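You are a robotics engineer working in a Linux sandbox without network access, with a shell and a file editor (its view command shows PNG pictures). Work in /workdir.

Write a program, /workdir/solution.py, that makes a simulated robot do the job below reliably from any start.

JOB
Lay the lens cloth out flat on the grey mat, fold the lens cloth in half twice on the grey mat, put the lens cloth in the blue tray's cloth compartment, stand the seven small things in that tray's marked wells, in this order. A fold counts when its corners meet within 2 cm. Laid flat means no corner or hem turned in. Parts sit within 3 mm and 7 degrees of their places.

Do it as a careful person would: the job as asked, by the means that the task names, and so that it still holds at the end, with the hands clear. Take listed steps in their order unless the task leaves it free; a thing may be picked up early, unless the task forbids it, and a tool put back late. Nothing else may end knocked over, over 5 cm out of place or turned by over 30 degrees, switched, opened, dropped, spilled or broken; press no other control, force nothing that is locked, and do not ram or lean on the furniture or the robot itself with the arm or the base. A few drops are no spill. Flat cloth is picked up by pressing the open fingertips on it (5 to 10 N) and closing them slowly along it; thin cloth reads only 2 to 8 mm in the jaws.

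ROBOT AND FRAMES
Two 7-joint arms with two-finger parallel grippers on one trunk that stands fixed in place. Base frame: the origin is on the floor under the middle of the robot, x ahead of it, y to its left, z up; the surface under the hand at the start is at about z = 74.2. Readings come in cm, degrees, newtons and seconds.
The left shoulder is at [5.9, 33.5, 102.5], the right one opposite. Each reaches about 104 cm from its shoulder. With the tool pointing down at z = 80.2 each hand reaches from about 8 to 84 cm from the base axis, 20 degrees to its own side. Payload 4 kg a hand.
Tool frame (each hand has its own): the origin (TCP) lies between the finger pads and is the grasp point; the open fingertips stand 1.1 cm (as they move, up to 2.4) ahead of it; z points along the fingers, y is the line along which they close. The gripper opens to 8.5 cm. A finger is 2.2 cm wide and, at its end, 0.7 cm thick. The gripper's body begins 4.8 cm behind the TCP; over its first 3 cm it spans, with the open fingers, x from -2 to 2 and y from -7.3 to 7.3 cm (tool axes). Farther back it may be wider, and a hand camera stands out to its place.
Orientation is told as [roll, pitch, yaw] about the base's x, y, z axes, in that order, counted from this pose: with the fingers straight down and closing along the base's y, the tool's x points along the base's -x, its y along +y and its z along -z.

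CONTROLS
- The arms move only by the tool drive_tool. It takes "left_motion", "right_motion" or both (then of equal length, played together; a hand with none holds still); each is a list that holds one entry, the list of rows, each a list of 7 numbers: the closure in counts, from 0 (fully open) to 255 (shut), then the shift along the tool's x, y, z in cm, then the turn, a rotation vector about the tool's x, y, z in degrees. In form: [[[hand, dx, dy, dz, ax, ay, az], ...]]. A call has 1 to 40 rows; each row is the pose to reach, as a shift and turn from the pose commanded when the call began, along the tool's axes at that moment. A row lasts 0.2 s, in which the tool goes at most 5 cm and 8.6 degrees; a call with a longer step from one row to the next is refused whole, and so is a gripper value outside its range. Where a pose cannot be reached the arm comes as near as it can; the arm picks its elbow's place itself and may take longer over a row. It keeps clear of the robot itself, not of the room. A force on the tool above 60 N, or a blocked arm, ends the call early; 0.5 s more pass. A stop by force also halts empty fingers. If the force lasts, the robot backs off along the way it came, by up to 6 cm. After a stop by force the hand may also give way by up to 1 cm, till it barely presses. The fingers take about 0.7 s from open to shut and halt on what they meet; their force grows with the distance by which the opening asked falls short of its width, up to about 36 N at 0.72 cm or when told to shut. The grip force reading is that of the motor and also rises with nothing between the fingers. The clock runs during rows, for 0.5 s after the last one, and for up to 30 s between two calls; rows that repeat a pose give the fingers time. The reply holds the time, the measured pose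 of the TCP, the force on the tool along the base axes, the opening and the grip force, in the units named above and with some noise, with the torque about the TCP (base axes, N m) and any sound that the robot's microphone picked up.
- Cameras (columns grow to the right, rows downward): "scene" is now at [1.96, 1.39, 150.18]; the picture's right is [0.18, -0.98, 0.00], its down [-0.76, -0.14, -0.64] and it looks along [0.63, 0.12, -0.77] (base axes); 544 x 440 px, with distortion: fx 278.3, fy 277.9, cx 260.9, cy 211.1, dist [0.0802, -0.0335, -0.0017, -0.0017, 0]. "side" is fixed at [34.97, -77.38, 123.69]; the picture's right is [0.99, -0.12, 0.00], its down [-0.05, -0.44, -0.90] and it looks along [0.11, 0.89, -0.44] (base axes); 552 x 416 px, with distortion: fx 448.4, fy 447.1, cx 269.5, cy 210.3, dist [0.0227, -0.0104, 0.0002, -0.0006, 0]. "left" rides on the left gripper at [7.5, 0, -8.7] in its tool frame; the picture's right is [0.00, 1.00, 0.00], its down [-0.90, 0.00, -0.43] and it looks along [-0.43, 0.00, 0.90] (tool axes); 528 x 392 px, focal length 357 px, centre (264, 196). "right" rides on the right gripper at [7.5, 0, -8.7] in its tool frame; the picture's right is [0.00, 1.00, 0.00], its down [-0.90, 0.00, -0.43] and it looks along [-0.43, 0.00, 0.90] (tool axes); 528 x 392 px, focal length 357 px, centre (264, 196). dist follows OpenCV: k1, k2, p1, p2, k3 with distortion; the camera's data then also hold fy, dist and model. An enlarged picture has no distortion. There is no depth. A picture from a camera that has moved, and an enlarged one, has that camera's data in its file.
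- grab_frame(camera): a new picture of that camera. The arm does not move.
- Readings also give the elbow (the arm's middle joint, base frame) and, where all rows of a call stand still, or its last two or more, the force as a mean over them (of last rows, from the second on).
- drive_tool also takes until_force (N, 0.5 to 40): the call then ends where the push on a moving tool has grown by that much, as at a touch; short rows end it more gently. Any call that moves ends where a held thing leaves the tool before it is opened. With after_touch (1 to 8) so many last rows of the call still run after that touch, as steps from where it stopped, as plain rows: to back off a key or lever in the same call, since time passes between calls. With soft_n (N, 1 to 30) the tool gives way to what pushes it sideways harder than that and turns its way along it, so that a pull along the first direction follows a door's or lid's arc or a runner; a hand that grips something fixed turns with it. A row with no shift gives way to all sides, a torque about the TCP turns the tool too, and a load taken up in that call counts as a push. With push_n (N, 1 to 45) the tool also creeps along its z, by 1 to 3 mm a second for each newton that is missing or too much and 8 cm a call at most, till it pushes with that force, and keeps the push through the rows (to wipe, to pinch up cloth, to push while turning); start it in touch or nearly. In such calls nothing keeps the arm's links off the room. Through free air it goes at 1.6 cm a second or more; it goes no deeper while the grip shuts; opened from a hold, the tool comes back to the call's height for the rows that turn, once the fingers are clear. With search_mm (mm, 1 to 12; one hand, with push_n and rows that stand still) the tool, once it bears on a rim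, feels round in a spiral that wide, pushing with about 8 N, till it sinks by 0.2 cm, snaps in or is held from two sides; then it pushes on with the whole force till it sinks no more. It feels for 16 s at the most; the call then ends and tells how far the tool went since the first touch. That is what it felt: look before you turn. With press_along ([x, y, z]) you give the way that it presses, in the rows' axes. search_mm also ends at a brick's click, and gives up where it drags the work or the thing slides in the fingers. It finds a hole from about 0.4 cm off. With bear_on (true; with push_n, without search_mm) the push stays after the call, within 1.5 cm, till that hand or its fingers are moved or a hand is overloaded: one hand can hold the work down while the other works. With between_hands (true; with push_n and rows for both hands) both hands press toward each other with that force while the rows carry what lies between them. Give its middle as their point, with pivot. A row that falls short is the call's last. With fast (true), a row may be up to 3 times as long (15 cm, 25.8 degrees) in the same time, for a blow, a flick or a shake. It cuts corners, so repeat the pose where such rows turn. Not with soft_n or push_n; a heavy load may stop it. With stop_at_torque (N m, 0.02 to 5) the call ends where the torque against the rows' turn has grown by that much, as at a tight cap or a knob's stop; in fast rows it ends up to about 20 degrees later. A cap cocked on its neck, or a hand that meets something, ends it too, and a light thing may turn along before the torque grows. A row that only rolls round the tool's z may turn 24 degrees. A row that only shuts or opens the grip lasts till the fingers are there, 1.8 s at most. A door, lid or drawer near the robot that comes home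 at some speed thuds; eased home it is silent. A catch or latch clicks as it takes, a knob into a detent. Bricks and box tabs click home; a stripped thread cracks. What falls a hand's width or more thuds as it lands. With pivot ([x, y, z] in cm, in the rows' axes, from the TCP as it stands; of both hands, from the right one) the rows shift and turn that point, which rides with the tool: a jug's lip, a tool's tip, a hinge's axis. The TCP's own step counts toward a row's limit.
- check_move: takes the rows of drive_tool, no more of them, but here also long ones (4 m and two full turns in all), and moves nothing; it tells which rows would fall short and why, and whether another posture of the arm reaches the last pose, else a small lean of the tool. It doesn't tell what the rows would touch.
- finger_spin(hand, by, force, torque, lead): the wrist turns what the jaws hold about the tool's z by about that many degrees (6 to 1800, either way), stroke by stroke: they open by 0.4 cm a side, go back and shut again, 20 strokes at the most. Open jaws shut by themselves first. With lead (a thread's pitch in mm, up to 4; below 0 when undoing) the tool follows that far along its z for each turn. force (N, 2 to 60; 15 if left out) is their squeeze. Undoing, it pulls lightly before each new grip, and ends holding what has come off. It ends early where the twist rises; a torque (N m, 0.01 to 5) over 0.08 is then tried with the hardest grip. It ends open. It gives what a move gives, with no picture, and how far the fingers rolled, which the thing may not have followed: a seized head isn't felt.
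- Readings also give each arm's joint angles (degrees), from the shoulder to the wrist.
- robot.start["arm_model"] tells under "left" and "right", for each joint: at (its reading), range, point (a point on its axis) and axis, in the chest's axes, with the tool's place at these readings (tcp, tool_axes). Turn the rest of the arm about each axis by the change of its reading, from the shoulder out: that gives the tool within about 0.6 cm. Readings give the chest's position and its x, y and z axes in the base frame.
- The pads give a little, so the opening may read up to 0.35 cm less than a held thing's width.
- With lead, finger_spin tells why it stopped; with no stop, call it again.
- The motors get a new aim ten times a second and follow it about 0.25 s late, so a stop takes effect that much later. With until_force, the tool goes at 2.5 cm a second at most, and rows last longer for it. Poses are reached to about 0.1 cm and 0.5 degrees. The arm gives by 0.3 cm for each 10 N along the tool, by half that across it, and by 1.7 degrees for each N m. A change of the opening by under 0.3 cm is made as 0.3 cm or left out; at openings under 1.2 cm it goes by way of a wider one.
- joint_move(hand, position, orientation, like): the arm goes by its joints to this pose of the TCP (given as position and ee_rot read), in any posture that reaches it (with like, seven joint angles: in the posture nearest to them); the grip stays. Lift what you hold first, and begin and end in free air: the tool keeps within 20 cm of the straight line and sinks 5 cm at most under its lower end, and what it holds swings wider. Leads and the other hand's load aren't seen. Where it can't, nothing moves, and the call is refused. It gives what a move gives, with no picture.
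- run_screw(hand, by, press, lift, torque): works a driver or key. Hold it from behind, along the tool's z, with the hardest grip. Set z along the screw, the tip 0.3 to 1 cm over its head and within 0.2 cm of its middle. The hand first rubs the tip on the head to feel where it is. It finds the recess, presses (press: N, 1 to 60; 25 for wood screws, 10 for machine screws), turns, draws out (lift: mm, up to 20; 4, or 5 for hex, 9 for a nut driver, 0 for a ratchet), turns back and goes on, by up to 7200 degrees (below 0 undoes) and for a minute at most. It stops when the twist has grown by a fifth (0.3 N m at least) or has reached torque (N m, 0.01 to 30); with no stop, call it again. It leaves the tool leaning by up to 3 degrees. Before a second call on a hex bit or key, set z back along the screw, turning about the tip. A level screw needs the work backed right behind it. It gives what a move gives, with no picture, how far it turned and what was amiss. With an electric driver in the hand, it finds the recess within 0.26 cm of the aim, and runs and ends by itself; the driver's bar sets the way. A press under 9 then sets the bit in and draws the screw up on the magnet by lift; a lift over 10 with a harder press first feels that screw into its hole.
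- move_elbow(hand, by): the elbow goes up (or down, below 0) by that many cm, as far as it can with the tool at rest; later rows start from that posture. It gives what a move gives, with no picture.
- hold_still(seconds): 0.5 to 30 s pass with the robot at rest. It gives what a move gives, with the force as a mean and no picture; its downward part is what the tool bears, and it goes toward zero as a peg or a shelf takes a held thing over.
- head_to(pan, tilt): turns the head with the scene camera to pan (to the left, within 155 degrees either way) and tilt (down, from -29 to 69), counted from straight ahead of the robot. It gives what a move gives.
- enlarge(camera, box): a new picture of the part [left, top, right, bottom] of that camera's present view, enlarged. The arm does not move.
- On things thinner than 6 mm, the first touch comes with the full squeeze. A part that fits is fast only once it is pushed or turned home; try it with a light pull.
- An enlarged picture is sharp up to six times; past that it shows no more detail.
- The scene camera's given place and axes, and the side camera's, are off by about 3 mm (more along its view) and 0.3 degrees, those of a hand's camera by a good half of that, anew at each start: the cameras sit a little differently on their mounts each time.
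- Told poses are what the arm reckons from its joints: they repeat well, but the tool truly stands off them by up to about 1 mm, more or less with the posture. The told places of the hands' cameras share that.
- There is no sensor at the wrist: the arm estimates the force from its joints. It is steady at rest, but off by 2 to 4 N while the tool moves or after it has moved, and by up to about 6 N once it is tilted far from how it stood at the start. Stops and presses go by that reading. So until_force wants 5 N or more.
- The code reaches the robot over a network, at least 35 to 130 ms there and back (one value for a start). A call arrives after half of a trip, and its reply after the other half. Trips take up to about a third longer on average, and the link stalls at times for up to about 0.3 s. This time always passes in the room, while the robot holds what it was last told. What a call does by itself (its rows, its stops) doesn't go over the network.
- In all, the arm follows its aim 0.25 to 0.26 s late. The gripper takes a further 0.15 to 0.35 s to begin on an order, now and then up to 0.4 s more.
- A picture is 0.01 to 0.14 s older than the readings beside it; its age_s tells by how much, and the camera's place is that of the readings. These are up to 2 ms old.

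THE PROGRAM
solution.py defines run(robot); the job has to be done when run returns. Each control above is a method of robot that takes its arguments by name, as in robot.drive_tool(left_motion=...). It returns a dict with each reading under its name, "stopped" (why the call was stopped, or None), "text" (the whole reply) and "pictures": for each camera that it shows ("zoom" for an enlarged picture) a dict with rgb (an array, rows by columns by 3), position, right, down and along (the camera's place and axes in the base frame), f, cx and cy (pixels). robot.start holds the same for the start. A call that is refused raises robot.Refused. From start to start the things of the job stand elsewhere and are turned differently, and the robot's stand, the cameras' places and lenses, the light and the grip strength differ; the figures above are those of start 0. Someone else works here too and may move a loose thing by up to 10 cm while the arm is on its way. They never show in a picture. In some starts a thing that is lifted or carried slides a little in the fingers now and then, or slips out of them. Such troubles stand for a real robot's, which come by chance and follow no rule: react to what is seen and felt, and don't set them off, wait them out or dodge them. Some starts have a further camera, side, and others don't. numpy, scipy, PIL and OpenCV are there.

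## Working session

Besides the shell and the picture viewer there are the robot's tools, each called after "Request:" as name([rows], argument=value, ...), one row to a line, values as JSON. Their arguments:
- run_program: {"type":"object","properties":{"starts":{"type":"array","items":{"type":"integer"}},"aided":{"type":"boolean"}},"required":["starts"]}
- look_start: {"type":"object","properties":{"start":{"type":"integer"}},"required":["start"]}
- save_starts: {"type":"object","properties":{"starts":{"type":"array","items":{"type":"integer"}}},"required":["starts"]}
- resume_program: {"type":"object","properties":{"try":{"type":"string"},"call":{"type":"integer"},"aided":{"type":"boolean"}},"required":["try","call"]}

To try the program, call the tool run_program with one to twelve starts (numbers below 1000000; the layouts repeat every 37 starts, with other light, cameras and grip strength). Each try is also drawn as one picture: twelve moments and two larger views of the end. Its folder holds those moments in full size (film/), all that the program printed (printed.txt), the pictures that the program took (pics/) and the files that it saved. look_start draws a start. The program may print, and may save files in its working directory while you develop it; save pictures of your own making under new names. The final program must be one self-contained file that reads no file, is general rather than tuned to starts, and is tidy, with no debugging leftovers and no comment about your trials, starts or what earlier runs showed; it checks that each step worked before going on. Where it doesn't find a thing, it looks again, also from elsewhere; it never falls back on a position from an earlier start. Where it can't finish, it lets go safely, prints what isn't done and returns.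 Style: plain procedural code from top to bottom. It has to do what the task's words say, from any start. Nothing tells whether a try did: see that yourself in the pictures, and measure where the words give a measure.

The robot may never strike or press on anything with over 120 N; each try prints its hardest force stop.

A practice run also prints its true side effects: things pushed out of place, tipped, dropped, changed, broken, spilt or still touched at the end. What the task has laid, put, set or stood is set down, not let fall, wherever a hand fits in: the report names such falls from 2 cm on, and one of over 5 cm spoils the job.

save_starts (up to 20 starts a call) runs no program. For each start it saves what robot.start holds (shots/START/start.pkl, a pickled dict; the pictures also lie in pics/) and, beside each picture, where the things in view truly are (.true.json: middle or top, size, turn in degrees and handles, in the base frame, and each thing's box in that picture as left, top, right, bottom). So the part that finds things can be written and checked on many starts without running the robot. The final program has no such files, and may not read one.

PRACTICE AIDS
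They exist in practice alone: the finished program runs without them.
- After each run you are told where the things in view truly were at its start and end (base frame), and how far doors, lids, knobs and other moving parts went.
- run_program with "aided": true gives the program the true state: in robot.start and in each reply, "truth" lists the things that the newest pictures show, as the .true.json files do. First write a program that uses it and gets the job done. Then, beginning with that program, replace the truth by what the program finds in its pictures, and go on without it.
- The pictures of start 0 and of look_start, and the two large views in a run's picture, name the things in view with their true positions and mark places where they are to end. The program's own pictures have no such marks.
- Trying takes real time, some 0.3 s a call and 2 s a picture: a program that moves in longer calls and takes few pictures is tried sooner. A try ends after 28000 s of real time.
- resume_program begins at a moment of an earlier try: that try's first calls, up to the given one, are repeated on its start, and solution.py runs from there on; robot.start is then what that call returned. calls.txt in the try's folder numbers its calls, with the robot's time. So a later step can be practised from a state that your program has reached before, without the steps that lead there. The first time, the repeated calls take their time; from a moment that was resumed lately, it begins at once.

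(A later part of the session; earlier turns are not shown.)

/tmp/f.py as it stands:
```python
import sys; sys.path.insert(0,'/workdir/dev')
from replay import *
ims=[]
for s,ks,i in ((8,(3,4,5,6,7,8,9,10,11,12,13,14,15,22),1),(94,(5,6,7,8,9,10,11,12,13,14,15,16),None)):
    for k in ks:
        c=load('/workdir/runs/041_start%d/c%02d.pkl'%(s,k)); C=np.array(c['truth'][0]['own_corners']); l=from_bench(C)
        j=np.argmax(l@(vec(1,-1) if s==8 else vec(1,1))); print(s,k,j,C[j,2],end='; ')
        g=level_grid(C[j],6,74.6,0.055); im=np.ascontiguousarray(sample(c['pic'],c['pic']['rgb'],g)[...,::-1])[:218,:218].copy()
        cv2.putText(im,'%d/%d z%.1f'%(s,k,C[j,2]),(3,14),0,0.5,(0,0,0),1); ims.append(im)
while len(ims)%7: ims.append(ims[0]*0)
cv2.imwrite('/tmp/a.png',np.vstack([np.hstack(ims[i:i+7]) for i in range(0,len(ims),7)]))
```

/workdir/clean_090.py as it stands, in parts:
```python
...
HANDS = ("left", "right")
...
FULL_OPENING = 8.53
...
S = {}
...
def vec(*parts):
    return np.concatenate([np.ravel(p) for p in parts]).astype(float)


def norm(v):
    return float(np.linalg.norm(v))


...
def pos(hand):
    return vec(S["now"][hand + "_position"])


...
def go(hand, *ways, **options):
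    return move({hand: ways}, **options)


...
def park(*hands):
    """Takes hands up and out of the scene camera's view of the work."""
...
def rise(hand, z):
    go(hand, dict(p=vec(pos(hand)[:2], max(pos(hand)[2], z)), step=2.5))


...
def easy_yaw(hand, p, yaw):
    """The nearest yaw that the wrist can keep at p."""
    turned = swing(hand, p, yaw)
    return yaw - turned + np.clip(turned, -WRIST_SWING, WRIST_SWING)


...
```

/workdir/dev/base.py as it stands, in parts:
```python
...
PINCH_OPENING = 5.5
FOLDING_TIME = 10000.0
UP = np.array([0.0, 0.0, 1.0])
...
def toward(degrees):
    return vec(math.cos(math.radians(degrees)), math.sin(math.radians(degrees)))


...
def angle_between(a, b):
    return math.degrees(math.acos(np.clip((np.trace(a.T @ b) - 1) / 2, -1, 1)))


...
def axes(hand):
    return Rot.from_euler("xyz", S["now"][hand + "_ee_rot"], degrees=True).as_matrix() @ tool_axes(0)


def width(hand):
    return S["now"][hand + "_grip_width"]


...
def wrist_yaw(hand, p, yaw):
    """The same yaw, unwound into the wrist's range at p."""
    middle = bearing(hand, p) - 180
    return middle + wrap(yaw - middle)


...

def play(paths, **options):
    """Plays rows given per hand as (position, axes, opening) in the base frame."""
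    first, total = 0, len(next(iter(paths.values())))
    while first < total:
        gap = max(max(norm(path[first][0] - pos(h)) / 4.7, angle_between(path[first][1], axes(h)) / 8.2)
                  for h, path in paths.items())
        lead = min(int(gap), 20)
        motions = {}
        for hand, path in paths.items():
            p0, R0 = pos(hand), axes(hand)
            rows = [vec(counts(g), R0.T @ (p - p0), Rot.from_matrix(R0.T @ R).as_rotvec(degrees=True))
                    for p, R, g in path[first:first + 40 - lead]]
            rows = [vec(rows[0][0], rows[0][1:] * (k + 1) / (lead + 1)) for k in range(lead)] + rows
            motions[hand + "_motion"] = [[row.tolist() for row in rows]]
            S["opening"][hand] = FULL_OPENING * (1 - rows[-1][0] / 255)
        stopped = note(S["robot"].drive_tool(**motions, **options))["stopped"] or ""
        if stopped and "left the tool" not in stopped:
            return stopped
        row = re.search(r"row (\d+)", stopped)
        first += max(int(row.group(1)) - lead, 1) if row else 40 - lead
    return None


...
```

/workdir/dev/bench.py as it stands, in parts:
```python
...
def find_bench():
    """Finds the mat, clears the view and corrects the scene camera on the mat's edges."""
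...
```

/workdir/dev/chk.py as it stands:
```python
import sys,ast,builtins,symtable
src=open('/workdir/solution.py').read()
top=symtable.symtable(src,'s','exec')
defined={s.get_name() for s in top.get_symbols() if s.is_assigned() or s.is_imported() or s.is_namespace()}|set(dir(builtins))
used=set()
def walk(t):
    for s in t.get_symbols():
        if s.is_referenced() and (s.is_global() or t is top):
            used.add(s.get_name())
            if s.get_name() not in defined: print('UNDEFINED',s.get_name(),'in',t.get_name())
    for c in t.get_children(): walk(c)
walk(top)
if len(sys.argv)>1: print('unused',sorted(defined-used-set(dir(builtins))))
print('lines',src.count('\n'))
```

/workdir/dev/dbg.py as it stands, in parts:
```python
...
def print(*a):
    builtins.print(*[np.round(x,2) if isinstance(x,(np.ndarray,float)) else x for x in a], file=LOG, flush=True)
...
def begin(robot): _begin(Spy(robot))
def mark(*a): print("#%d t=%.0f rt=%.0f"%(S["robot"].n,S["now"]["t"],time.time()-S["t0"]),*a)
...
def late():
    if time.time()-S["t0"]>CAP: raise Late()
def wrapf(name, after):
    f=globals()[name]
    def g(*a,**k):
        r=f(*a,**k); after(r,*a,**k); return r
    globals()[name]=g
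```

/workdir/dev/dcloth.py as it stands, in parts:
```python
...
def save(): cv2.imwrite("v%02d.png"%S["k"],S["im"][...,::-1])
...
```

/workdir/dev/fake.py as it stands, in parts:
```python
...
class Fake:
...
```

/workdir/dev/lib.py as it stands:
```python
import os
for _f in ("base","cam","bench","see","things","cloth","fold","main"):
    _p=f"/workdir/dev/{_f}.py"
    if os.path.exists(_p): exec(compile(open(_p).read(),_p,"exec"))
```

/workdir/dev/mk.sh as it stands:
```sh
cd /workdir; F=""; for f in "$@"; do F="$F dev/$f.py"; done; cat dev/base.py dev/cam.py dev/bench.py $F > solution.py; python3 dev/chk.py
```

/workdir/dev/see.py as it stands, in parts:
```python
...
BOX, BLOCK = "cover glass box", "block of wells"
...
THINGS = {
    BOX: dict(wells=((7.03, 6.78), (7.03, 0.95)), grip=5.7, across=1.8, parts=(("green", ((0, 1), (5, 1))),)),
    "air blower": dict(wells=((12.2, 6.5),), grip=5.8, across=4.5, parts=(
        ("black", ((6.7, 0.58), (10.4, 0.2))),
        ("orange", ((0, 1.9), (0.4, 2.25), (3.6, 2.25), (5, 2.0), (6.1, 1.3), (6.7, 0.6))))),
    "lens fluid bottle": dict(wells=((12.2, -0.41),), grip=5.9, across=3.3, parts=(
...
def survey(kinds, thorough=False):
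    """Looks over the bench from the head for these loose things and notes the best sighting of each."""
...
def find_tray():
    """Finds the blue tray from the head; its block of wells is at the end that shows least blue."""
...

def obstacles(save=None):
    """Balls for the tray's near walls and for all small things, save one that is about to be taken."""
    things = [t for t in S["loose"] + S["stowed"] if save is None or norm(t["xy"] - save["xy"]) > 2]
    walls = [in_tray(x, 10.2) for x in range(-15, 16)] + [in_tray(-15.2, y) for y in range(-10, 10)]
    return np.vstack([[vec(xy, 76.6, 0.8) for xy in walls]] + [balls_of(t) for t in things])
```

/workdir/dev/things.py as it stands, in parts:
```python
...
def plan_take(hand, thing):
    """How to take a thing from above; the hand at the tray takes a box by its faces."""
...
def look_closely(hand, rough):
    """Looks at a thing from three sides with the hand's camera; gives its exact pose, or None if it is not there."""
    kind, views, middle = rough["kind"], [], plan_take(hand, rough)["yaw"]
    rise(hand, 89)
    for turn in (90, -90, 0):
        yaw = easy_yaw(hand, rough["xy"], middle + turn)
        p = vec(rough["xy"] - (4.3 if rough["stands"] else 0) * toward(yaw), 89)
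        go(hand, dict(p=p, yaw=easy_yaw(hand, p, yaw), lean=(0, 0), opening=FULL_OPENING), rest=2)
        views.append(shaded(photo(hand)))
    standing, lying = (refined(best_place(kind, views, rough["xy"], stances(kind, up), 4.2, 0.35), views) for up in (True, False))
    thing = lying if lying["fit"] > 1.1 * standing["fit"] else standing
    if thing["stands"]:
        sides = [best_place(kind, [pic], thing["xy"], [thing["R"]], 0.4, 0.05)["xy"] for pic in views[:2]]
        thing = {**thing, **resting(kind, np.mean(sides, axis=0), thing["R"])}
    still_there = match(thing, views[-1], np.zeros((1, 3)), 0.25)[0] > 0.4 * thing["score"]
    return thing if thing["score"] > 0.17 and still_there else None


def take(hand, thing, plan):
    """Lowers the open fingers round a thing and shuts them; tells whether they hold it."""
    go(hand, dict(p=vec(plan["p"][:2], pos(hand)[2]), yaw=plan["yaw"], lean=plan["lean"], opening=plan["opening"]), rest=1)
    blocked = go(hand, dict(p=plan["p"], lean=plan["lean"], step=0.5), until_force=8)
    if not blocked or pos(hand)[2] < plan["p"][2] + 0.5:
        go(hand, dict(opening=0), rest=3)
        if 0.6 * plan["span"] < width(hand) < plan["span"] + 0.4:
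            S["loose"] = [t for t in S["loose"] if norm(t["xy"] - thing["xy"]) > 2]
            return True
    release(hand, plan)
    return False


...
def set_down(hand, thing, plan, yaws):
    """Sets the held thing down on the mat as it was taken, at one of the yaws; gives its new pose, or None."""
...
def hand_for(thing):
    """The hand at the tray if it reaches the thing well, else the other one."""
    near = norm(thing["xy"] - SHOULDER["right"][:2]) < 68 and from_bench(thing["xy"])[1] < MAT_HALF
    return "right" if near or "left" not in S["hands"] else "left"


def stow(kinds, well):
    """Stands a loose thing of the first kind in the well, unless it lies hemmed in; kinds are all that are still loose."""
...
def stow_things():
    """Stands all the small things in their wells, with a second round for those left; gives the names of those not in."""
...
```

```bash
cd /workdir/runs/091_start1059; tail -14 log.txt | cut -c1-300; head -30 printed.txt | cut -c1-250; cat /workdir/dev/fake.py; cat /workdir/dev/cam.py
```

```text
#26 t=61 rt=82 TIPTEST
#36 t=77 rt=105 look left (array([30.2, 27.7]), np.True_, np.float32(0.44627443)) [(None, None)]
#39 t=87 rt=114 take left True 1.28
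#45 t=100 rt=135 set_down left True 2.36
#47 t=110 rt=146 TIPPED lens brush
#58 t=132 rt=180 look left None [(None, None)]
#75 t=172 rt=241 look left None [(None, None)]
#102 t=227 rt=350 look left None [(None, None)]
#129 t=295 rt=465 look right (array([ 53.7, -23.8]), np.False_, np.float32(0.20254959)) [(None, None)]
#134 t=309 rt=479 take right False 3.0
Traceback (most recent call last):
  File "solution.py", line 1872, in run
    else: mark("TIPTEST"); tip_test(*(("lens brush",150),("lens brush",20),("pen torch",-160),("lens brush",170),("swab tube",120),("lens brush",-130))[k-6])
                           ~~~~~~~~^^^^^^^^^^^^^^^^^^^^^^^^^^^^^^^^^^^^^^^^^^^^^^^^^^^^^^^^^^^^^^^^^^^^^^^^^^^^^^^^^^^^^^^^^^^^^^^^^^^^^^^^^^^^^^^^^^^^^^^^^^
  File "solution.py", line 1866, in tip_test
    mark("TIPPED",kind); mark("STOWED",stow(first(kind),THINGS[kind]["wells"][0]))
                                       ~~~~^^^^^^^^^^^^^^^^^^^^^^^^^^^^^^^^^^^^^^
  File "solution.py", line 959, in stow
    thing = look_closely(hand, thing)
  File "solution.py", line 1832, in g
    r=f(*a,**k); after(r,*a,**k); return r
  File "solution.py", line 829, in look_closely
    go(hand, dict(p=p, yaw=easy_yaw(hand, p, yaw), lean=(0, 0), opening=FULL_OPENING), rest=2)
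    ~~^^^^^^^^^^^^^^^^^^^^^^^^^^^^^^^^^^^^^^^^^^^^^^^^^^^^^^^^^^^^^^^^^^^^^^^^^^^^^^^^^^^^^^^^
  File "solution.py", line 210, in go
    return move({hand: ways}, **options)
  File "solution.py", line 206, in move
    return play({h: path + [path[-1]] * rest for h, path in paths.items()}, **options)
  File "solution.py", line 174, in play
    stopped = note(S["robot"].drive_tool(**motions, **options))["stopped"] or ""
                   ~~~~~~~~~~~~~~~~~~~~~^^^^^^^^^^^^^^^^^^^^^^
  File "solution.py", line 1808, in call
    r=getattr(s.r,name)(**k)
exec(open('/workdir/dev/lib.py').read())
import pickle,glob
class Fake:
    Refused=RuntimeError
    def __init__(s):
        s.start=pickle.load(open(glob.glob('/workdir/shots/*/start.pkl')[0],'rb')); s.n=dict(s.start); s.rows=0
    def drive_tool(s,left_motion=None,right_motion=None,**k):
        n=dict(s.n)
        for h,m in (('left',left_motion),('right',right_motion)):
            if m:
                r=np.array(m[0][-1]); R=axes(h); p=pos(h)+R@r[1:4]; R=R@Rot.from_rotvec(r[4:],degrees=True).as_matrix(); rows=len(m[0])
                y0=attitude(h)[0]; n[h+'_position']=p.tolist(); e=Rot.from_matrix(R@tool_axes(0).T).as_euler('xyz',degrees=True); n[h+'_ee_rot']=e.tolist()
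                y=y0+sum(wrap(b-a) for a,b in zip(*(lambda v:([0]+v,v))([-q[6] for q in m[0]]))); j=list(n[h+'_joint angles']); j[6]=(y-bearing(h,p)+180)*(1 if h=='right' else -1); n[h+'_joint angles']=j
                n[h+'_grip_width']=max(8.53*(1-r[0]/255),0.2); n[h+'_elbow']=SHOULDER[h].tolist()
        s.rows+=rows; s.n=n; return n
    def joint_move(s,hand,position,orientation,like):
        s.n={**s.n,hand+'_position':position,hand+'_ee_rot':orientation,hand+'_joint angles':like}; return s.n
def load(f):
    pic,white,mat,yaw,t=pickle.load(open(f,'rb')); pic['tone']=(pic['rgb']/white).astype(np.float32); S.update(mat=mat,yaw=yaw)
    g=level_grid(mat,50,74.4,0.5); m=largest(sample(pic,pinkness(pic),g)>0.5); low,high=g[m].min(0)-3,g[m].max(0)+3
    return cloth_in(pic,level_grid((low+high)/2,max(high-low)/2+1,74.4,CELL))
def trace(*names):
    for name in names:
        def g(*a,_f=globals()[name],_n=name,**k):
            print('  ',_n,*[np.round(x,1) if isinstance(x,(np.ndarray,float)) else x for x in a if not isinstance(x,dict)]); return _f(*a,**k)
        globals()[name]=g
if __name__=='__main__':
    import sys
    begin(Fake()); S['hands']=list(HANDS); fl=sorted(glob.glob('/workdir/runs/%s/c*.pkl'%sys.argv[1]))[:int(sys.argv[2])]; fs=iter(fl); load(fl[0])
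    def see_cloth():
        f=next(fs,None)
        if not f: return None
        c=load(f); S['tray']=vec(on_bench(-1.5,-32),0); park(); print(f[-7:],round(c['share'],2)); return c
    trace('brush_out','drag_side','lay_with_one','lay_with_two','stroke'); lay_flat()


# ---------------------------------------------------------------- cameras

def lens(pic):
    K = np.array([[pic["f"], 0, pic["cx"]], [0, pic.get("fy", pic["f"]), pic["cy"]], [0, 0, 1.0]])
    return K, np.asarray(pic.get("dist", np.zeros(5)), float)


def frame_of(pic):
    return np.array([pic["right"], pic["down"], pic["along"]], float)


def project(pic, points):
    """Pixel places (column, row) of points in the base frame."""
    q = (np.asarray(points, float) - pic["position"]) @ frame_of(pic).T
    depth = np.maximum(q[..., 2], 1e-3)
    x, y = q[..., 0] / depth, q[..., 1] / depth
    K, (k1, k2, p1, p2, k3) = lens(pic)
    r2 = np.minimum(x * x + y * y, 2.0)
    radial = 1 + r2 * (k1 + r2 * (k2 + r2 * k3))
    x, y = x * radial + 2 * p1 * x * y + p2 * (r2 + 2 * x * x), y * radial + p1 * (r2 + 2 * y * y) + 2 * p2 * x * y
    return np.stack([K[0, 0] * x + K[0, 2] - 0.5, K[1, 1] * y + K[1, 2] - 0.5], -1)


def rays(pic, pixels):
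    pixels = np.asarray(pixels, float)
    flat = cv2.undistortPoints(pixels.reshape(-1, 1, 2) + 0.5, *lens(pic)).reshape(-1, 2)
    d = np.c_[flat, np.ones(len(flat))] @ frame_of(pic)
    return (d / np.linalg.norm(d, axis=1, keepdims=True)).reshape(pixels.shape[:-1] + (3,))


def on_level(pic, pixels, z):
    """Where the pixels' rays meet the height z."""
    d = rays(pic, pixels)
    return (pic["position"] + d * (z - pic["position"][2]) / np.minimum(d[..., 2:], -1e-3))[..., :2]


def level_grid(centre, half, z, cell):
    """Points of a level square, laid out as seen from above with x up and y to the left."""
    steps = np.arange(half, -half - cell / 2, -cell)
    x, y = np.meshgrid(centre[0] + steps, centre[1] + steps, indexing="ij")
    return np.stack([x, y, np.full_like(x, z)], -1)


def sample(pic, image, points, outside=0):
    uv = project(pic, points).astype(np.float32)
    return cv2.remap(image, uv[..., 0], uv[..., 1], cv2.INTER_LINEAR, borderValue=outside)


def remounted(pic, mount):
    """The picture with its camera shifted (cm) and turned (degrees) along the camera's own axes."""
    frame = frame_of(pic)
    right, down, along = Rot.from_rotvec(mount[3:], degrees=True).as_matrix().T @ frame
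    return {**pic, "position": pic["position"] + mount[:3] @ frame, "right": right, "down": down, "along": along}


def corrected(pic, camera):
    """The picture with its camera's true place and with "tone": its colours as shares of the table's white."""
    tone = (pic["rgb"] / S["white"][camera]).astype(np.float32)
    return {**remounted(pic, S["mount"] * (camera == "scene")), "tone": tone}


def photo(camera):
    return corrected(S["robot"].grab_frame(camera=camera)["pictures"][camera], camera)


def zoom(camera, pic, points):
    """An enlarged picture that holds the given points; pic is the camera's present whole view."""
    size = vec(pic["rgb"].shape[1::-1])
    uv = project(pic, np.reshape(points, (-1, 3)))
    half = min(max(np.ptp(uv, axis=0) / size), 1.0) * size / 2
    middle = np.clip((uv.min(0) + uv.max(0)) / 2, half, size - half)
    reply = S["robot"].enlarge(camera=camera, box=vec(middle - half, middle + half).tolist())
    return corrected(reply["pictures"]["zoom"], camera)


def pinkness(pic):
    r, g, b = np.moveaxis(cv2.GaussianBlur(pic["tone"], (0, 0), 0.8), -1, 0)
    return np.minimum((r - g) / 0.34, (b - g) / 0.11) / (r + 0.05)


def largest(mask):
    """The largest connected part of a mask, without its specks."""
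    labels, count = ndimage.label(ndimage.binary_opening(mask, np.ones((2, 2))))
    return labels == 1 + np.argmax(np.bincount(labels.ravel(), minlength=2)[1:])
```

```bash
cd /workdir/runs; grep -h "look .*False_" 0*/log.txt | cut -c1-130 | tail -30; cat /workdir/dev/lib.py; cat /workdir/dev/dbg.py; grep -n "def stow(" -A26 /workdir/clean_090.py
cat > /workdir/dev/t_jump.py <<'E'
import sys
sys.argv=['x']
src=open('/workdir/dev/fake.py').read().split("if __name__")[0]
exec(src)
class Strict(Fake):
    def drive_tool(s,left_motion=None,right_motion=None,**k):
        for m in (left_motion,right_motion):
            if m:
                rows=np.r_[np.zeros((1,7)),m[0]]; R=Rot.from_rotvec(rows[:,4:],degrees=True)
                a=np.degrees((R[:-1].inv()*R[1:]).magnitude()); d=np.linalg.norm(np.diff(rows[:,1:4],axis=0),axis=1)
                assert len(m[0])<=40
                if a.max()>8.6 or d.max()>5: raise RuntimeError("row %d %.1f deg %.1f cm"%(a.argmax()+1,a.max(),d.max()))
        return Fake.drive_tool(s,left_motion,right_motion,**k)
bad=n=0
for x in range(5,100,12):
  for y in range(-90,60,14):
    begin(Strict()); S.update(hands=list(HANDS),mat=vec(48,8),yaw=0.0,tray=vec(46,-24,0)); park(); n+=1
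    try:
        rise("right",89)
        for turn in (90,-90,0):
            yaw=easy_yaw("right",vec(x,y),-150+turn); p=vec(x,y,89)
            go("right",dict(p=p,yaw=easy_yaw("right",p,yaw),lean=(0,0),opening=FULL_OPENING),rest=2)
        assert norm(pos("right")-p)<0.01
    except RuntimeError as e: bad+=1; print(x,y,e)
print(bad,n)
E
cd /workdir/dev; time python3 t_jump.py
```

```text
#136 t=303 rt=425 look right (array([40.5,  4. ]), np.False_, np.float32(0.38003102)) [(None, None)]
#149 t=327 rt=501 look right (array([39.5, -2.7]), np.False_, np.float32(0.4174864)) [(None, None)]
#181 t=399 rt=599 look right (array([34.9,  1.7]), np.False_, np.float32(0.42287263)) [(None, None)]
#212 t=473 rt=677 look right (array([40. ,  4.5]), np.False_, np.float32(0.42637885)) [(None, None)]
#61 t=151 rt=215 look right (array([40.7, -6. ]), np.False_, np.float32(0.39232913)) [(None, None)]
#58 t=136 rt=186 look left (array([24.2, 35.9]), np.False_, np.float32(0.18813772)) [(None, None)]
#136 t=294 rt=436 look right (array([42.3,  1.3]), np.False_, np.float32(0.4323717)) [(None, None)]
#193 t=422 rt=598 look right (array([44.5,  0.7]), np.False_, np.float32(0.3718303)) [(None, None)]
#129 t=295 rt=465 look right (array([ 53.7, -23.8]), np.False_, np.float32(0.20254959)) [(None, None)]
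import os
for _f in ("base","cam","bench","see","things","cloth","fold","main"):
    _p=f"/workdir/dev/{_f}.py"
    if os.path.exists(_p): exec(compile(open(_p).read(),_p,"exec"))


import pickle, time, builtins
LOG=open("log.txt","w")
def print(*a):
    builtins.print(*[np.round(x,2) if isinstance(x,(np.ndarray,float)) else x for x in a], file=LOG, flush=True)
def dump(name, obj):
    pickle.dump(obj, open(name + ".pkl", "wb"))
def truth(name):
    return [t for t in S.get("truth",{}).values() if t["name"] == name]
def st(tag, h="left"):
    n=S["now"]; y,l=attitude(h)
    print(tag, h[0], n["t"], n[h+"_position"], round(y), l.round(), "F", n[h+"_ft_force"], "w", n[h+"_grip_width"], n[h+"_grasp_force"], (n["stopped"] or "")[:90])
class Spy:
    def __init__(s, r): s.r=r; s.start=r.start; s.Refused=r.Refused; s.n=0; S["t0"]=time.time()
    def __getattr__(s, name):
        def call(**k):
            s.n+=1
            r=getattr(s.r,name)(**k)
            ts=r.get("truth") or []
            if ts and name in ("grab_frame","enlarge"):
                old={k:t for k,t in S.get("truth",{}).items() if t["name"] not in {u["name"] for u in ts}}
                S["truth"]={**old,**{(t["name"],i):t for i,t in enumerate(ts)}}
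            extra=[x[:200] for x in r["text"].split("\n") if x and not x.startswith(("t:","left","right","chest","head","stopped"))]
            extra=[x for x in extra if not x.startswith("stops so far")]
            if name not in ("grab_frame","enlarge") and (extra or r.get("stopped")) and "as much as was asked" not in (r.get("stopped") or ""): print("    #%d"%s.n, name, (r.get("stopped") or "")[:110], *extra)
            return r
        return call
_begin=begin
def begin(robot): _begin(Spy(robot))
def mark(*a): print("#%d t=%.0f rt=%.0f"%(S["robot"].n,S["now"]["t"],time.time()-S["t0"]),*a)
def corners():
    return np.array(truth("lens cloth")[0]["own_corners"])[:,:2]
def wait(s):
    return note(S["robot"].hold_still(seconds=s))
class Late(Exception): pass
CAP=1100
def late():
    if time.time()-S["t0"]>CAP: raise Late()
def wrapf(name, after):
    f=globals()[name]
    def g(*a,**k):
        r=f(*a,**k); after(r,*a,**k); return r
    globals()[name]=g
943:def stow(kinds, well):
944-    """Stands a loose thing of the first kind in the well; kinds are all that are still loose."""
945-    thing, misses = None, 0
946-    for _ in range(9):
947-        if thing is None:
948-            seen = survey(kinds, misses > 1)
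949-            if not seen:
950-                continue
951-            thing = seen[misses // 2 % len(seen)]
952-        hand = hand_for(thing)
953-        if OTHER[hand] in S["hands"]:
954-            park(OTHER[hand])
955-        if hand == "right" and thing["stands"] and not look_at_wells():
956-            return False
957-        thing = look_closely(hand, thing)
958-        plan = thing and plan_take(hand, thing)
959-        if not thing or not take(hand, thing, plan):
960-            thing, misses = None, misses + 1
961-        elif not thing["stands"]:
962-            thing = stand_up(hand, thing, plan)
963-        elif hand == "right" and put_in_well(hand, thing, plan, well):
964-            return True
965-        else:
966-            thing = set_down(hand, thing, plan, range(0, 360, 30)) if holding([hand]) else None
967-    return False
968-
969-
5 -34 row 20 10.4 deg 3.9 cm
65 50 row 28 8.8 deg 3.8 cm
77 50 row 27 9.7 deg 4.2 cm
89 36 row 27 9.1 deg 3.8 cm
89 50 row 25 9.5 deg 4.4 cm
5 88
real	0m7.705s
user	0m7.436s
sys	0m0.264s
```

```bash
cd /workdir/dev; python3 - <<'E'
def sub(f,a,b):
    s=open(f).read(); assert s.count(a)==1,(f,a,s.count(a)); open(f,'w').write(s.replace(a,b))
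sub('base.py','FOLDING_TIME = 10000.0','FOLDING_TIME = 20000.0')
sub('base.py','''def play(paths, **options):
    """Plays rows given per hand as (position, axes, opening) in the base frame."""
    first, total = 0, len(next(iter(paths.values())))
    while first < total:
        gap = max(max(norm(path[first][0] - pos(h)) / 4.7, angle_between(path[first][1], axes(h)) / 8.2)
                  for h, path in paths.items())
        lead = min(int(gap), 20)
''','''def stride(a, b):
    """The step between two poses, as a share of what one row may safely do."""
    return max(norm(b[0] - a[0]) / 4.7, angle_between(a[1], b[1]) / 8.2)


def play(paths, **options):
    """Plays rows given per hand as (position, axes, opening) in the base frame; steps that are too long are bridged."""
    first, total = 0, len(next(iter(paths.values())))
    jumps = [k for k in range(1, total) if any(stride(path[k - 1], path[k]) > 1.02 for path in paths.values())]
    while first < total:
        lead = min(int(max(stride((pos(h), axes(h)), path[first]) for h, path in paths.items())), 30)
        last = min(first + 40 - lead, total, *[k for k in jumps if k > first])
''')
sub('base.py','for p, R, g in path[first:first + 40 - lead]]','for p, R, g in path[first:last]]')
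sub('base.py','first += max(int(row.group(1)) - lead, 1) if row else 40 - lead','first = first + max(int(row.group(1)) - lead, 1) if row else last')
sub('see.py','''def obstacles(save=None):''','''def is_same(a, b):
    """Whether two sightings are of one thing: they share their place, or a kind of which there is only one."""
    return norm(a["xy"] - b["xy"]) <= 2 or a["kind"] == b["kind"] != BOX


def obstacles(save=None):''')
sub('see.py','if save is None or norm(t["xy"] - save["xy"]) > 2]','if save is None or not is_same(t, save)]')
sub('things.py','[t for t in S["loose"] if norm(t["xy"] - thing["xy"]) > 2]','[t for t in S["loose"] if not is_same(t, thing)]')
sub('things.py','return thing if thing["score"] > 0.17 and still_there else None','return thing if thing["score"] > (0.17 if thing["stands"] else 0.23) and still_there else None')
sub('things.py','''    thing, misses = None, 0
    for _ in range(9):
        if thing is None:
            seen = survey(kinds, misses > 1)
            if not seen:
                continue
            seen = [t for t in seen if t["score"] > 0.8 * seen[0]["score"]]
            thing = seen[misses // 2 % len(seen)]
        hand = hand_for(thing)
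''','''    def promise(sighting):
        return sighting["score"] * 0.75 ** sum(norm(sighting["xy"] - xy) < 3 for xy in missed)

    thing, missed = None, []
    for _ in range(10):
        thing = thing or max(survey(kinds, len(missed) > 1), key=promise, default=None)
        if thing is None:
            continue
        hand, place = hand_for(thing), thing["xy"]
''')
sub('things.py','thing, misses = None, misses + 1','thing, missed = None, missed + [place]')
E
python3 t_jump.py; grep -n "def stow(" -A32 things.py
cat > e61.py <<'E'


def run(robot):
    global CAP
    CAP=1000
    begin(robot); find_bench(); find_tray(); kinds=[k for k,t in THINGS.items() for _ in t["wells"]]; survey(kinds)
    k=int(abs(S["loose"][0]["xy"][0])*1000)%8
    def first(k): r=list(kinds); r.remove(k); return [k]+r
    for name in ("take","put_in_well","stand_up","set_down"): wrapf(name,lambda r,h,*a,name=name:(mark(name,h,bool(r),width(h)),late()))
    wrapf("look_closely",lambda r,h,t:(mark("look",h,t["kind"],t["xy"].round(1),round(float(t["score"]),2),r and (r["xy"].round(1),bool(r["stands"]),round(float(r["score"]),2))),late()))
    try:
        if k<4:
            mark("ALL"); mark("LEFT",stow_things())
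        else:
            kind,turn=(("lens brush",150),("lens brush",20),("pen torch",-160),("lens brush",-130))[k-4]
            mark("TIPTEST",kind)
            t=look_closely("left",survey(first(kind))[0]); plan=plan_take("left",t); take("left",t,plan); t=set_down("left",t,plan,range(0,360,30))
            way=toward(turn); p=t["xy"]-4*way
            go("left",dict(p=vec(p,89),opening=0,yaw=wrist_yaw("left",p,turn),lean=(0,0)),dict(p=vec(p,81.4),step=1),dict(p=vec(p+8*way,81.4),step=0.6),dict(p=vec(p+8*way,89)),rest=5)
            mark("TIPPED",kind,t["xy"]); mark("STOWED",stow(first(kind),THINGS[kind]["wells"][0]))
    except Late: mark("stopped")
E
sh mk.sh see things cloth fold main dbg e61; for s in 1065 1066 1068 1069 1070 1071 1072 1074; do echo -n "$((s%37)) "; done
```

```text
0 88
163:def stow(kinds, well):
164-    """Stands a loose thing of the first kind in the well, unless it lies hemmed in; kinds are all that are still loose."""
165-    def promise(sighting):
166-        return sighting["score"] * 0.75 ** sum(norm(sighting["xy"] - xy) < 3 for xy in missed)
167-
168-    thing, missed = None, []
169-    for _ in range(10):
170-        thing = thing or max(survey(kinds, len(missed) > 1), key=promise, default=None)
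171-        if thing is None:
172-            continue
173-        hand, place = hand_for(thing), thing["xy"]
174-        if OTHER[hand] in S["hands"]:
175-            park(OTHER[hand])
176-        if hand == "right" and thing["stands"] and not look_at_wells():
177-            return False
178-        thing = look_closely(hand, thing)
179-        plan = thing and plan_take(hand, thing)
180-        if thing and not thing["stands"] and plan["gap"] < 0.3 and len(kinds) > 1:
181-            return False
182-        if not thing or not take(hand, thing, plan):
183-            thing, missed = None, missed + [place]
184-        elif not thing["stands"]:
185-            thing = stand_up(hand, thing, plan)
186-        elif hand == "right" and put_in_well(hand, thing, plan, well):
187-            return True
188-        else:
189-            thing = set_down(hand, thing, plan, range(0, 360, 30)) if holding([hand]) else None
190-    return False
191-
192-
193-def stow_things():
194-    """Stands all the small things in their wells, with a second round for those left; gives the names of those not in."""
195-    jobs = [(kind, well) for kind, thing in THINGS.items() for well in thing["wells"]]
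lines 1864
29 30 32 33 34 35 36 1 
```

```bash
cd /workdir/dev; sed -i 's/CAP=1000/CAP=900/' e61.py; sh mk.sh see things cloth fold main; python3 chk.py x; echo $((560%37))
```

```text
lines 1799
unused ['run']
lines 1799
5
```

Request:
run_program(starts=[523], aided=true)

```text
start 523: the program ran to its end; ended at 25 s after 12 calls; force stops 0; side effects: none; picture: runs/092_start523/film.png
truly, at the start (base frame, cm): lens cloth middle [73.7, -49.4, 76.0], its own corners [[77.0, -41.4, 74.1], [75.5, -50.0, 74.1], [71.5, -62.9, 74.3], [68.9, -49.2, 75.4]], 20% lying open; grey mat top [46.7, -61.5, 74.2], turned -135.0 degrees; blue tray's cloth compartment top [19.3, -79.4, 74.4], turned -135.0 degrees; air blower middle [78.3, -24.0, 79.2], turned -152.0 degrees; lens fluid bottle middle [72.7, -18.2, 78.6], turned 168.0 degrees; swab tube middle [64.2, -23.4, 78.5], turned -42.0 degrees; pen torch middle [51.4, -31.6, 78.1], turned -141.0 degrees; lens brush middle [65.1, -40.7, 78.4], turned -129.0 degrees; cover glass box middle [62.6, -30.4, 76.5], turned -137.0 degrees; cover glass box middle [75.1, -12.6, 76.5], turned -46.0 degrees
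truly, at the end (base frame, cm): lens cloth middle [73.7, -49.4, 76.0], its own corners [[77.0, -41.4, 74.1], [75.5, -50.0, 74.1], [71.5, -62.9, 74.3], [68.9, -49.2, 75.4]], 20% lying open; grey mat top [46.7, -61.5, 74.2], turned -135.0 degrees; blue tray's cloth compartment top [19.3, -79.4, 74.4], turned -135.0 degrees; air blower middle [78.3, -24.0, 79.2], turned -152.0 degrees; lens fluid bottle middle [72.7, -18.2, 78.6], turned 168.0 degrees; swab tube middle [64.2, -23.4, 78.5], turned -42.0 degrees; pen torch middle [51.4, -31.6, 78.1], turned -141.0 degrees; lens brush middle [65.1, -40.7, 78.4], turned -129.0 degrees; cover glass box middle [62.6, -30.4, 76.5], turned -137.0 degrees; cover glass box middle [75.1, -12.6, 76.5], turned -46.0 degrees; lens care tray middle [23.0, -83.1, 75.7], turned -135.0 degrees
Not done: anything, as only one hand reaches the mat
```

```bash
cd /workdir/dev; cp /workdir/solution.py /workdir/clean_092.py; sh mk.sh see things cloth fold main dbg e61
```

```text
lines 1864
```

Request:
run_program(starts=[1065,1066,1068,1069,1070,1071,1072,1074], aided=true)

```text
start 1065: the program ran to its end; ended at 709 s after 317 calls; force stops 0; side effects: lens torch is still touched; picture: runs/093_start1065/film.png
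truly, at the start (base frame, cm): lens cloth middle [61.5, 21.0, 76.1], its own corners [[62.6, 29.8, 74.1], [63.7, 20.8, 74.1], [61.7, 7.6, 74.3], [57.1, 19.5, 76.5]], 19% lying open; grey mat top [51.5, -5.5, 74.2], turned -90.0 degrees; blue tray's cloth compartment top [44.8, -37.5, 74.4], turned -90.0 degrees; air blower middle [51.4, 45.5, 79.2], turned 20.0 degrees; lens fluid bottle middle [48.8, 21.5, 78.6], turned -74.0 degrees; swab tube middle [36.6, 15.1, 78.5], turned 177.0 degrees; pen torch middle [33.8, 19.5, 78.1], turned -107.0 degrees; lens brush middle [40.2, 17.6, 78.4], turned -86.0 degrees; cover glass box middle [44.0, 40.7, 76.5], turned -120.0 degrees; cover glass box middle [38.0, 24.9, 76.5], turned -81.0 degrees; lens care tray middle [50.0, -37.5, 75.7], turned -90.0 degrees
truly, at the end (base frame, cm): lens cloth middle [61.5, 21.0, 76.1], its own corners [[62.6, 29.8, 74.1], [63.7, 20.8, 74.1], [61.7, 7.6, 74.3], [57.1, 19.5, 76.5]], 19% lying open; grey mat top [51.5, -5.5, 74.2], turned -90.0 degrees; blue tray's cloth compartment top [44.2, -37.4, 74.4], turned -91.0 degrees; air blower middle [61.8, -31.2, 80.0], turned -26.0 degrees; lens fluid bottle middle [61.7, -38.2, 79.4], turned 149.0 degrees; swab tube middle [61.5, -44.5, 79.3], turned 131.0 degrees; pen torch middle [42.5, 0.4, 78.3], turned 162.0 degrees; lens brush middle [56.2, -45.6, 79.2], turned 176.0 degrees; cover glass box middle [56.6, -30.8, 77.3], turned 89.0 degrees; cover glass box middle [56.5, -36.7, 77.3], turned 89.0 degrees; lens care tray middle [49.4, -37.5, 75.7], turned -91.0 degrees

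start 1066: the program crashed; ended at 92 s after 42 calls; force stops 0; side effects: none; picture: runs/093_start1066/film.png
truly, at the start (base frame, cm): lens cloth middle [51.4, 35.5, 75.6], its own corners [[47.5, 42.4, 74.1], [52.6, 36.5, 74.2], [60.7, 24.7, 74.1], [47.7, 31.3, 75.7]], 21% lying open; grey mat top [41.5, -0.5, 74.2], turned -90.0 degrees; blue tray's cloth compartment top [34.8, -32.5, 74.4], turned -90.0 degrees; air blower middle [39.5, 23.9, 79.2], turned -91.0 degrees; lens fluid bottle middle [42.8, 47.5, 78.6], turned 180.0 degrees; swab tube middle [33.0, 27.8, 78.5], turned -108.0 degrees; pen torch middle [25.4, 26.5, 78.1], turned -76.0 degrees; lens brush middle [26.9, 21.9, 78.4], turned -65.0 degrees; cover glass box middle [33.7, 34.2, 76.5], turned 111.0 degrees; cover glass box middle [25.6, 48.2, 76.5], turned -141.0 degrees; bench bin middle [80.0, 56.0, 78.2], turned -93.0 degrees; lens care tray middle [40.0, -32.5, 75.7], turned -90.0 degrees
truly, at the end (base frame, cm): lens cloth middle [51.4, 35.5, 75.6], its own corners [[47.5, 42.4, 74.1], [52.6, 36.5, 74.2], [60.7, 24.7, 74.1], [47.7, 31.3, 75.7]], 21% lying open; grey mat top [41.5, -0.5, 74.2], turned -90.0 degrees; blue tray's cloth compartment top [34.8, -32.5, 74.4], turned -90.0 degrees; air blower middle [39.5, 23.9, 79.2], turned -91.0 degrees; lens fluid bottle middle [42.8, 47.5, 78.6], turned 180.0 degrees; swab tube middle [33.0, 27.8, 78.5], turned -108.0 degrees; pen torch middle [41.6, 2.9, 75.1], turned -149.0 degrees; lens brush middle [26.9, 21.9, 78.4], turned -65.0 degrees; cover glass box middle [33.7, 34.2, 76.5], turned 111.0 degrees; cover glass box middle [25.6, 48.2, 76.5], turned -141.0 degrees; lens care tray middle [40.0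, -32.5, 75.7], turned -90.0 degrees
Traceback (most recent call last):
  File "solution.py", line 1861, in run
    way=toward(turn); p=t["xy"]-4*way
                        ~^^^^^^
TypeError: 'NoneType' object is not subscriptable

start 1068: the program ran to its end; ended at 250 s after 100 calls; force stops 0; side effects: none; picture: runs/093_start1068/film.png
truly, at the start (base frame, cm): lens cloth middle [64.8, 22.9, 75.7], its own corners [[57.7, 32.2, 74.1], [65.3, 26.8, 74.1], [74.2, 11.5, 74.1], [61.4, 18.2, 74.4]], 21% lying open; grey mat top [51.5, -0.5, 74.2], turned -90.0 degrees; blue tray's cloth compartment top [44.8, -32.5, 74.4], turned -90.0 degrees; air blower middle [38.5, 50.3, 79.2], turned 7.0 degrees; lens fluid bottle middle [46.6, 39.4, 78.6], turned -37.0 degrees; swab tube middle [32.7, 39.7, 78.5], turned -11.0 degrees; pen torch middle [49.5, 25.8, 78.1], turned -96.0 degrees; lens brush middle [40.6, 21.8, 78.4], turned -102.0 degrees; cover glass box middle [44.1, 29.3, 76.5], turned -7.0 degrees; cover glass box middle [46.2, 19.9, 76.6], turned -79.0 degrees
truly, at the end (base frame, cm): lens cloth middle [64.8, 22.9, 75.7], its own corners [[57.7, 32.2, 74.1], [65.3, 26.8, 74.1], [74.2, 11.5, 74.1], [61.4, 18.2, 74.4]], 21% lying open; grey mat top [51.5, -0.5, 74.2], turned -90.0 degrees; blue tray's cloth compartment top [44.8, -32.5, 74.4], turned -90.0 degrees; air blower middle [38.5, 50.3, 79.2], turned 7.0 degrees; lens fluid bottle middle [46.6, 39.4, 78.6], turned -37.0 degrees; swab tube middle [32.7, 39.7, 78.5], turned -11.0 degrees; pen torch middle [49.5, 25.8, 78.1], turned -96.0 degrees; lens brush middle [57.1, -40.4, 79.2], turned -141.0 degrees; cover glass box middle [44.1, 29.3, 76.5], turned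 -7.0 degrees; cover glass box middle [46.2, 19.9, 76.6], turned -79.0 degrees; lens care tray middle [50.0, -32.5, 75.7], turned -90.0 degrees; bench bin middle [90.0, -56.0, 78.2], turned -90.0 degrees

start 1069: the program ran to its end; ended at 234 s after 106 calls; force stops 0; side effects: none; picture: runs/093_start1069/film.png
truly, at the start (base frame, cm): lens cloth middle [56.3, 31.8, 75.7], its own corners [[51.7, 39.1, 74.1], [57.5, 33.2, 74.1], [66.6, 22.0, 74.1], [53.0, 28.7, 74.1]], 22% lying open; grey mat top [46.5, -5.5, 74.2], turned -90.0 degrees; blue tray's cloth compartment top [39.8, -37.5, 74.4], turned -90.0 degrees; air blower middle [32.5, 32.1, 79.2], turned -69.0 degrees; lens fluid bottle middle [42.7, 30.0, 78.6], turned -141.0 degrees; swab tube middle [35.6, 45.4, 78.5], turned -77.0 degrees; pen torch middle [43.8, 17.4, 78.1], turned -105.0 degrees; lens brush middle [33.6, 16.7, 78.4], turned -77.0 degrees; cover glass box middle [43.4, 40.3, 76.5], turned 144.0 degrees; cover glass box middle [30.6, 23.5, 76.5], turned 48.0 degrees; lens care tray middle [45.0, -37.5, 75.7], turned -90.0 degrees
truly, at the end (base frame, cm): lens cloth middle [56.3, 31.8, 75.7], its own corners [[51.7, 39.1, 74.1], [57.5, 33.2, 74.1], [66.6, 22.0, 74.1], [53.0, 28.7, 74.1]], 22% lying open; grey mat top [46.5, -5.5, 74.2], turned -90.0 degrees; blue tray's cloth compartment top [39.8, -37.5, 74.4], turned -90.0 degrees; air blower middle [32.5, 32.1, 79.2], turned -69.0 degrees; lens fluid bottle middle [42.7, 30.0, 78.6], turned -141.0 degrees; swab tube middle [35.6, 45.4, 78.5], turned -77.0 degrees; pen torch middle [52.1, -41.5, 78.9], turned 38.0 degrees; lens brush middle [33.6, 16.7, 78.4], turned -77.0 degrees; cover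 glass box middle [43.4, 40.3, 76.5], turned 144.0 degrees; cover glass box middle [30.6, 23.5, 76.5], turned 48.0 degrees; lens care tray middle [45.0, -37.5, 75.7], turned -90.0 degrees; bench bin middle [85.0, -61.0, 78.2], turned -90.0 degrees

start 1070: the program ran to its end; ended at 716 s after 320 calls; force stops 0; side effects: none; picture: runs/093_start1070/film.png
truly, at the start (base frame, cm): lens cloth middle [58.1, 27.5, 75.7], its own corners [[52.4, 35.5, 74.1], [60.2, 30.0, 74.0], [65.6, 15.2, 74.3], [54.4, 29.3, 77.5]], 20% lying open; grey mat top [51.5, -0.5, 74.2], turned -90.0 degrees; blue tray's cloth compartment top [44.8, -32.5, 74.4], turned -90.0 degrees; air blower middle [43.7, 32.8, 79.2], turned 134.0 degrees; lens fluid bottle middle [36.1, 29.6, 78.6], turned 63.0 degrees; swab tube middle [48.1, 22.1, 78.5], turned -127.0 degrees; pen torch middle [37.5, 22.7, 78.1], turned -97.0 degrees; lens brush middle [42.1, 22.4, 78.4], turned -55.0 degrees; cover glass box middle [55.6, 52.7, 76.5], turned -173.0 degrees; cover glass box middle [40.4, 48.9, 76.5], turned 150.0 degrees
truly, at the end (base frame, cm): lens cloth middle [58.1, 27.5, 75.7], its own corners [[52.4, 35.5, 74.1], [60.2, 30.0, 74.0], [65.6, 15.2, 74.3], [54.4, 29.3, 77.5]], 20% lying open; grey mat top [51.5, -0.5, 74.2], turned -90.0 degrees; blue tray's cloth compartment top [44.8, -32.5, 74.4], turned -90.0 degrees; air blower middle [62.3, -25.9, 80.0], turned 89.0 degrees; lens fluid bottle middle [62.3, -33.0, 79.4], turned -12.0 degrees; swab tube middle [62.2, -39.3, 79.3], turned 82.0 degrees; pen torch middle [57.0, -36.4, 78.9], turned 113.0 degrees; lens brush middle [57.1, -40.4, 79.2], turned -160.0 degrees; cover glass box middle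 [57.0, -31.5, 77.3], turned 89.0 degrees; cover glass box middle [57.0, -25.7, 77.3], turned 90.0 degrees; lens care tray middle [50.0, -32.5, 75.7], turned -90.0 degrees; bench bin middle [90.0, -56.0, 78.2], turned -90.0 degrees

start 1071: the program ran to its end; ended at 241 s after 97 calls; force stops 0; side effects: none; picture: runs/093_start1071/film.png
truly, at the start (base frame, cm): lens cloth middle [51.5, 15.9, 75.9], its own corners [[49.9, 26.6, 74.1], [52.5, 18.3, 74.0], [56.1, 2.8, 74.3], [45.5, 14.5, 74.1]], 21% lying open; grey mat top [41.5, -10.5, 74.2], turned -90.0 degrees; blue tray's cloth compartment top [34.8, -42.5, 74.4], turned -90.0 degrees; air blower middle [32.3, 25.9, 79.2], turned -112.0 degrees; lens fluid bottle middle [39.8, 17.2, 78.6], turned 77.0 degrees; swab tube middle [31.3, 19.5, 78.5], turned -105.0 degrees; pen torch middle [26.6, 18.6, 78.1], turned -117.0 degrees; lens brush middle [25.2, 14.8, 78.4], turned -95.0 degrees; cover glass box middle [30.7, 40.7, 76.5], turned -107.0 degrees; cover glass box middle [37.9, 38.7, 76.5], turned 25.0 degrees; lens care tray middle [40.0, -42.5, 75.7], turned -90.0 degrees
truly, at the end (base frame, cm): lens cloth middle [51.5, 15.9, 75.9], its own corners [[49.9, 26.6, 74.1], [52.5, 18.3, 74.0], [56.1, 2.8, 74.3], [45.5, 14.5, 74.1]], 21% lying open; grey mat top [41.5, -10.5, 74.2], turned -90.0 degrees; blue tray's cloth compartment top [34.8, -42.5, 74.4], turned -90.0 degrees; air blower middle [32.3, 25.9, 79.2], turned -112.0 degrees; lens fluid bottle middle [39.8, 17.2, 78.6], turned 77.0 degrees; swab tube middle [31.3, 19.5, 78.5], turned -105.0 degrees; pen torch middle [26.6, 18.6, 78.1], turned -117.0 degrees; lens brush middle [47.0, -50.4, 79.2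], turned -159.0 degrees; cover glass box middle [30.7, 40.7, 76.5], turned -107.0 degrees; cover glass box middle [37.9, 38.7, 76.5], turned 25.0 degrees; lens care tray middle [40.0, -42.5, 75.7], turned -90.0 degrees

start 1072: the program ran to its end; ended at 729 s after 329 calls; force stops 0; side effects: none; picture: runs/093_start1072/film.png
truly, at the start (base frame, cm): lens cloth middle [65.2, 25.7, 75.7], its own corners [[61.8, 34.0, 74.1], [67.4, 26.3, 74.1], [73.8, 14.6, 74.1], [60.1, 21.8, 74.1]], 22% lying open; grey mat top [56.5, -10.5, 74.2], turned -90.0 degrees; blue tray's cloth compartment top [49.8, -42.5, 74.4], turned -90.0 degrees; air blower middle [46.2, 41.1, 79.2], turned -30.0 degrees; lens fluid bottle middle [47.1, 29.7, 78.6], turned -1.0 degrees; swab tube middle [52.6, 22.3, 78.5], turned 68.0 degrees; pen torch middle [44.0, 16.7, 78.1], turned -66.0 degrees; lens brush middle [48.2, 12.9, 78.4], turned -101.0 degrees; cover glass box middle [54.7, 42.5, 76.5], turned 63.0 degrees; cover glass box middle [40.2, 26.3, 76.5], turned 66.0 degrees
truly, at the end (base frame, cm): lens cloth middle [65.2, 25.7, 75.7], its own corners [[61.8, 34.0, 74.1], [67.4, 26.3, 74.1], [73.8, 14.6, 74.1], [60.1, 21.8, 74.1]], 22% lying open; grey mat top [56.5, -10.5, 74.2], turned -90.0 degrees; blue tray's cloth compartment top [49.2, -43.1, 74.4], turned -91.0 degrees; air blower middle [66.8, -37.0, 80.0], turned -74.0 degrees; lens fluid bottle middle [66.7, -44.0, 79.4], turned -138.0 degrees; swab tube middle [66.5, -50.4, 79.3], turned -70.0 degrees; pen torch middle [61.4, -47.4, 78.9], turned 143.0 degrees; lens brush middle [61.2, -51.4, 79.2], turned -150.0 degrees; cover glass box middle [61.7, -36.5, 77.3], turned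 89.0 degrees; cover glass box middle [61.5, -42.4, 77.3], turned 89.0 degrees; lens care tray middle [54.4, -43.3, 75.7], turned -91.0 degrees; bench bin middle [95.0, -66.0, 78.2], turned -90.0 degrees

start 1074: the program ran to its end; ended at 723 s after 320 calls; force stops 0; side effects: none; picture: runs/093_start1074/film.png
truly, at the start (base frame, cm): lens cloth middle [61.7, 30.7, 75.9], its own corners [[56.8, 39.4, 74.1], [63.6, 32.3, 74.1], [69.9, 18.6, 74.1], [58.0, 32.8, 77.2]], 22% lying open; grey mat top [51.5, -0.5, 74.2], turned -90.0 degrees; blue tray's cloth compartment top [44.8, -32.5, 74.4], turned -90.0 degrees; air blower middle [44.8, 44.7, 79.2], turned 154.0 degrees; lens fluid bottle middle [55.8, 47.2, 78.6], turned -7.0 degrees; swab tube middle [37.8, 26.2, 78.5], turned 90.0 degrees; pen torch middle [33.7, 24.5, 78.1], turned -73.0 degrees; lens brush middle [44.9, 22.9, 78.4], turned -77.0 degrees; cover glass box middle [33.9, 55.2, 76.5], turned -167.0 degrees; cover glass box middle [47.7, 28.1, 76.5], turned 91.0 degrees; lens care tray middle [50.0, -32.5, 75.7], turned -90.0 degrees
truly, at the end (base frame, cm): lens cloth middle [61.7, 30.7, 75.9], its own corners [[56.8, 39.4, 74.1], [63.6, 32.3, 74.1], [69.9, 18.6, 74.1], [58.0, 32.8, 77.2]], 22% lying open; grey mat top [51.5, -0.5, 74.2], turned -90.0 degrees; blue tray's cloth compartment top [44.8, -32.5, 74.4], turned -90.0 degrees; air blower middle [62.2, -25.9, 80.0], turned 109.0 degrees; lens fluid bottle middle [62.2, -32.8, 79.4], turned -142.0 degrees; swab tube middle [62.2, -39.2, 79.3], turned -75.0 degrees; pen torch middle [56.9, -36.4, 78.9], turned 137.0 degrees; lens brush middle [57.0, -40.4, 79.2], turned 178.0 degrees; cover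 glass box middle [57.0, -25.6, 77.3], turned 91.0 degrees; cover glass box middle [57.1, -31.6, 77.3], turned 90.0 degrees; lens care tray middle [50.0, -32.5, 75.7], turned -90.0 degrees
```

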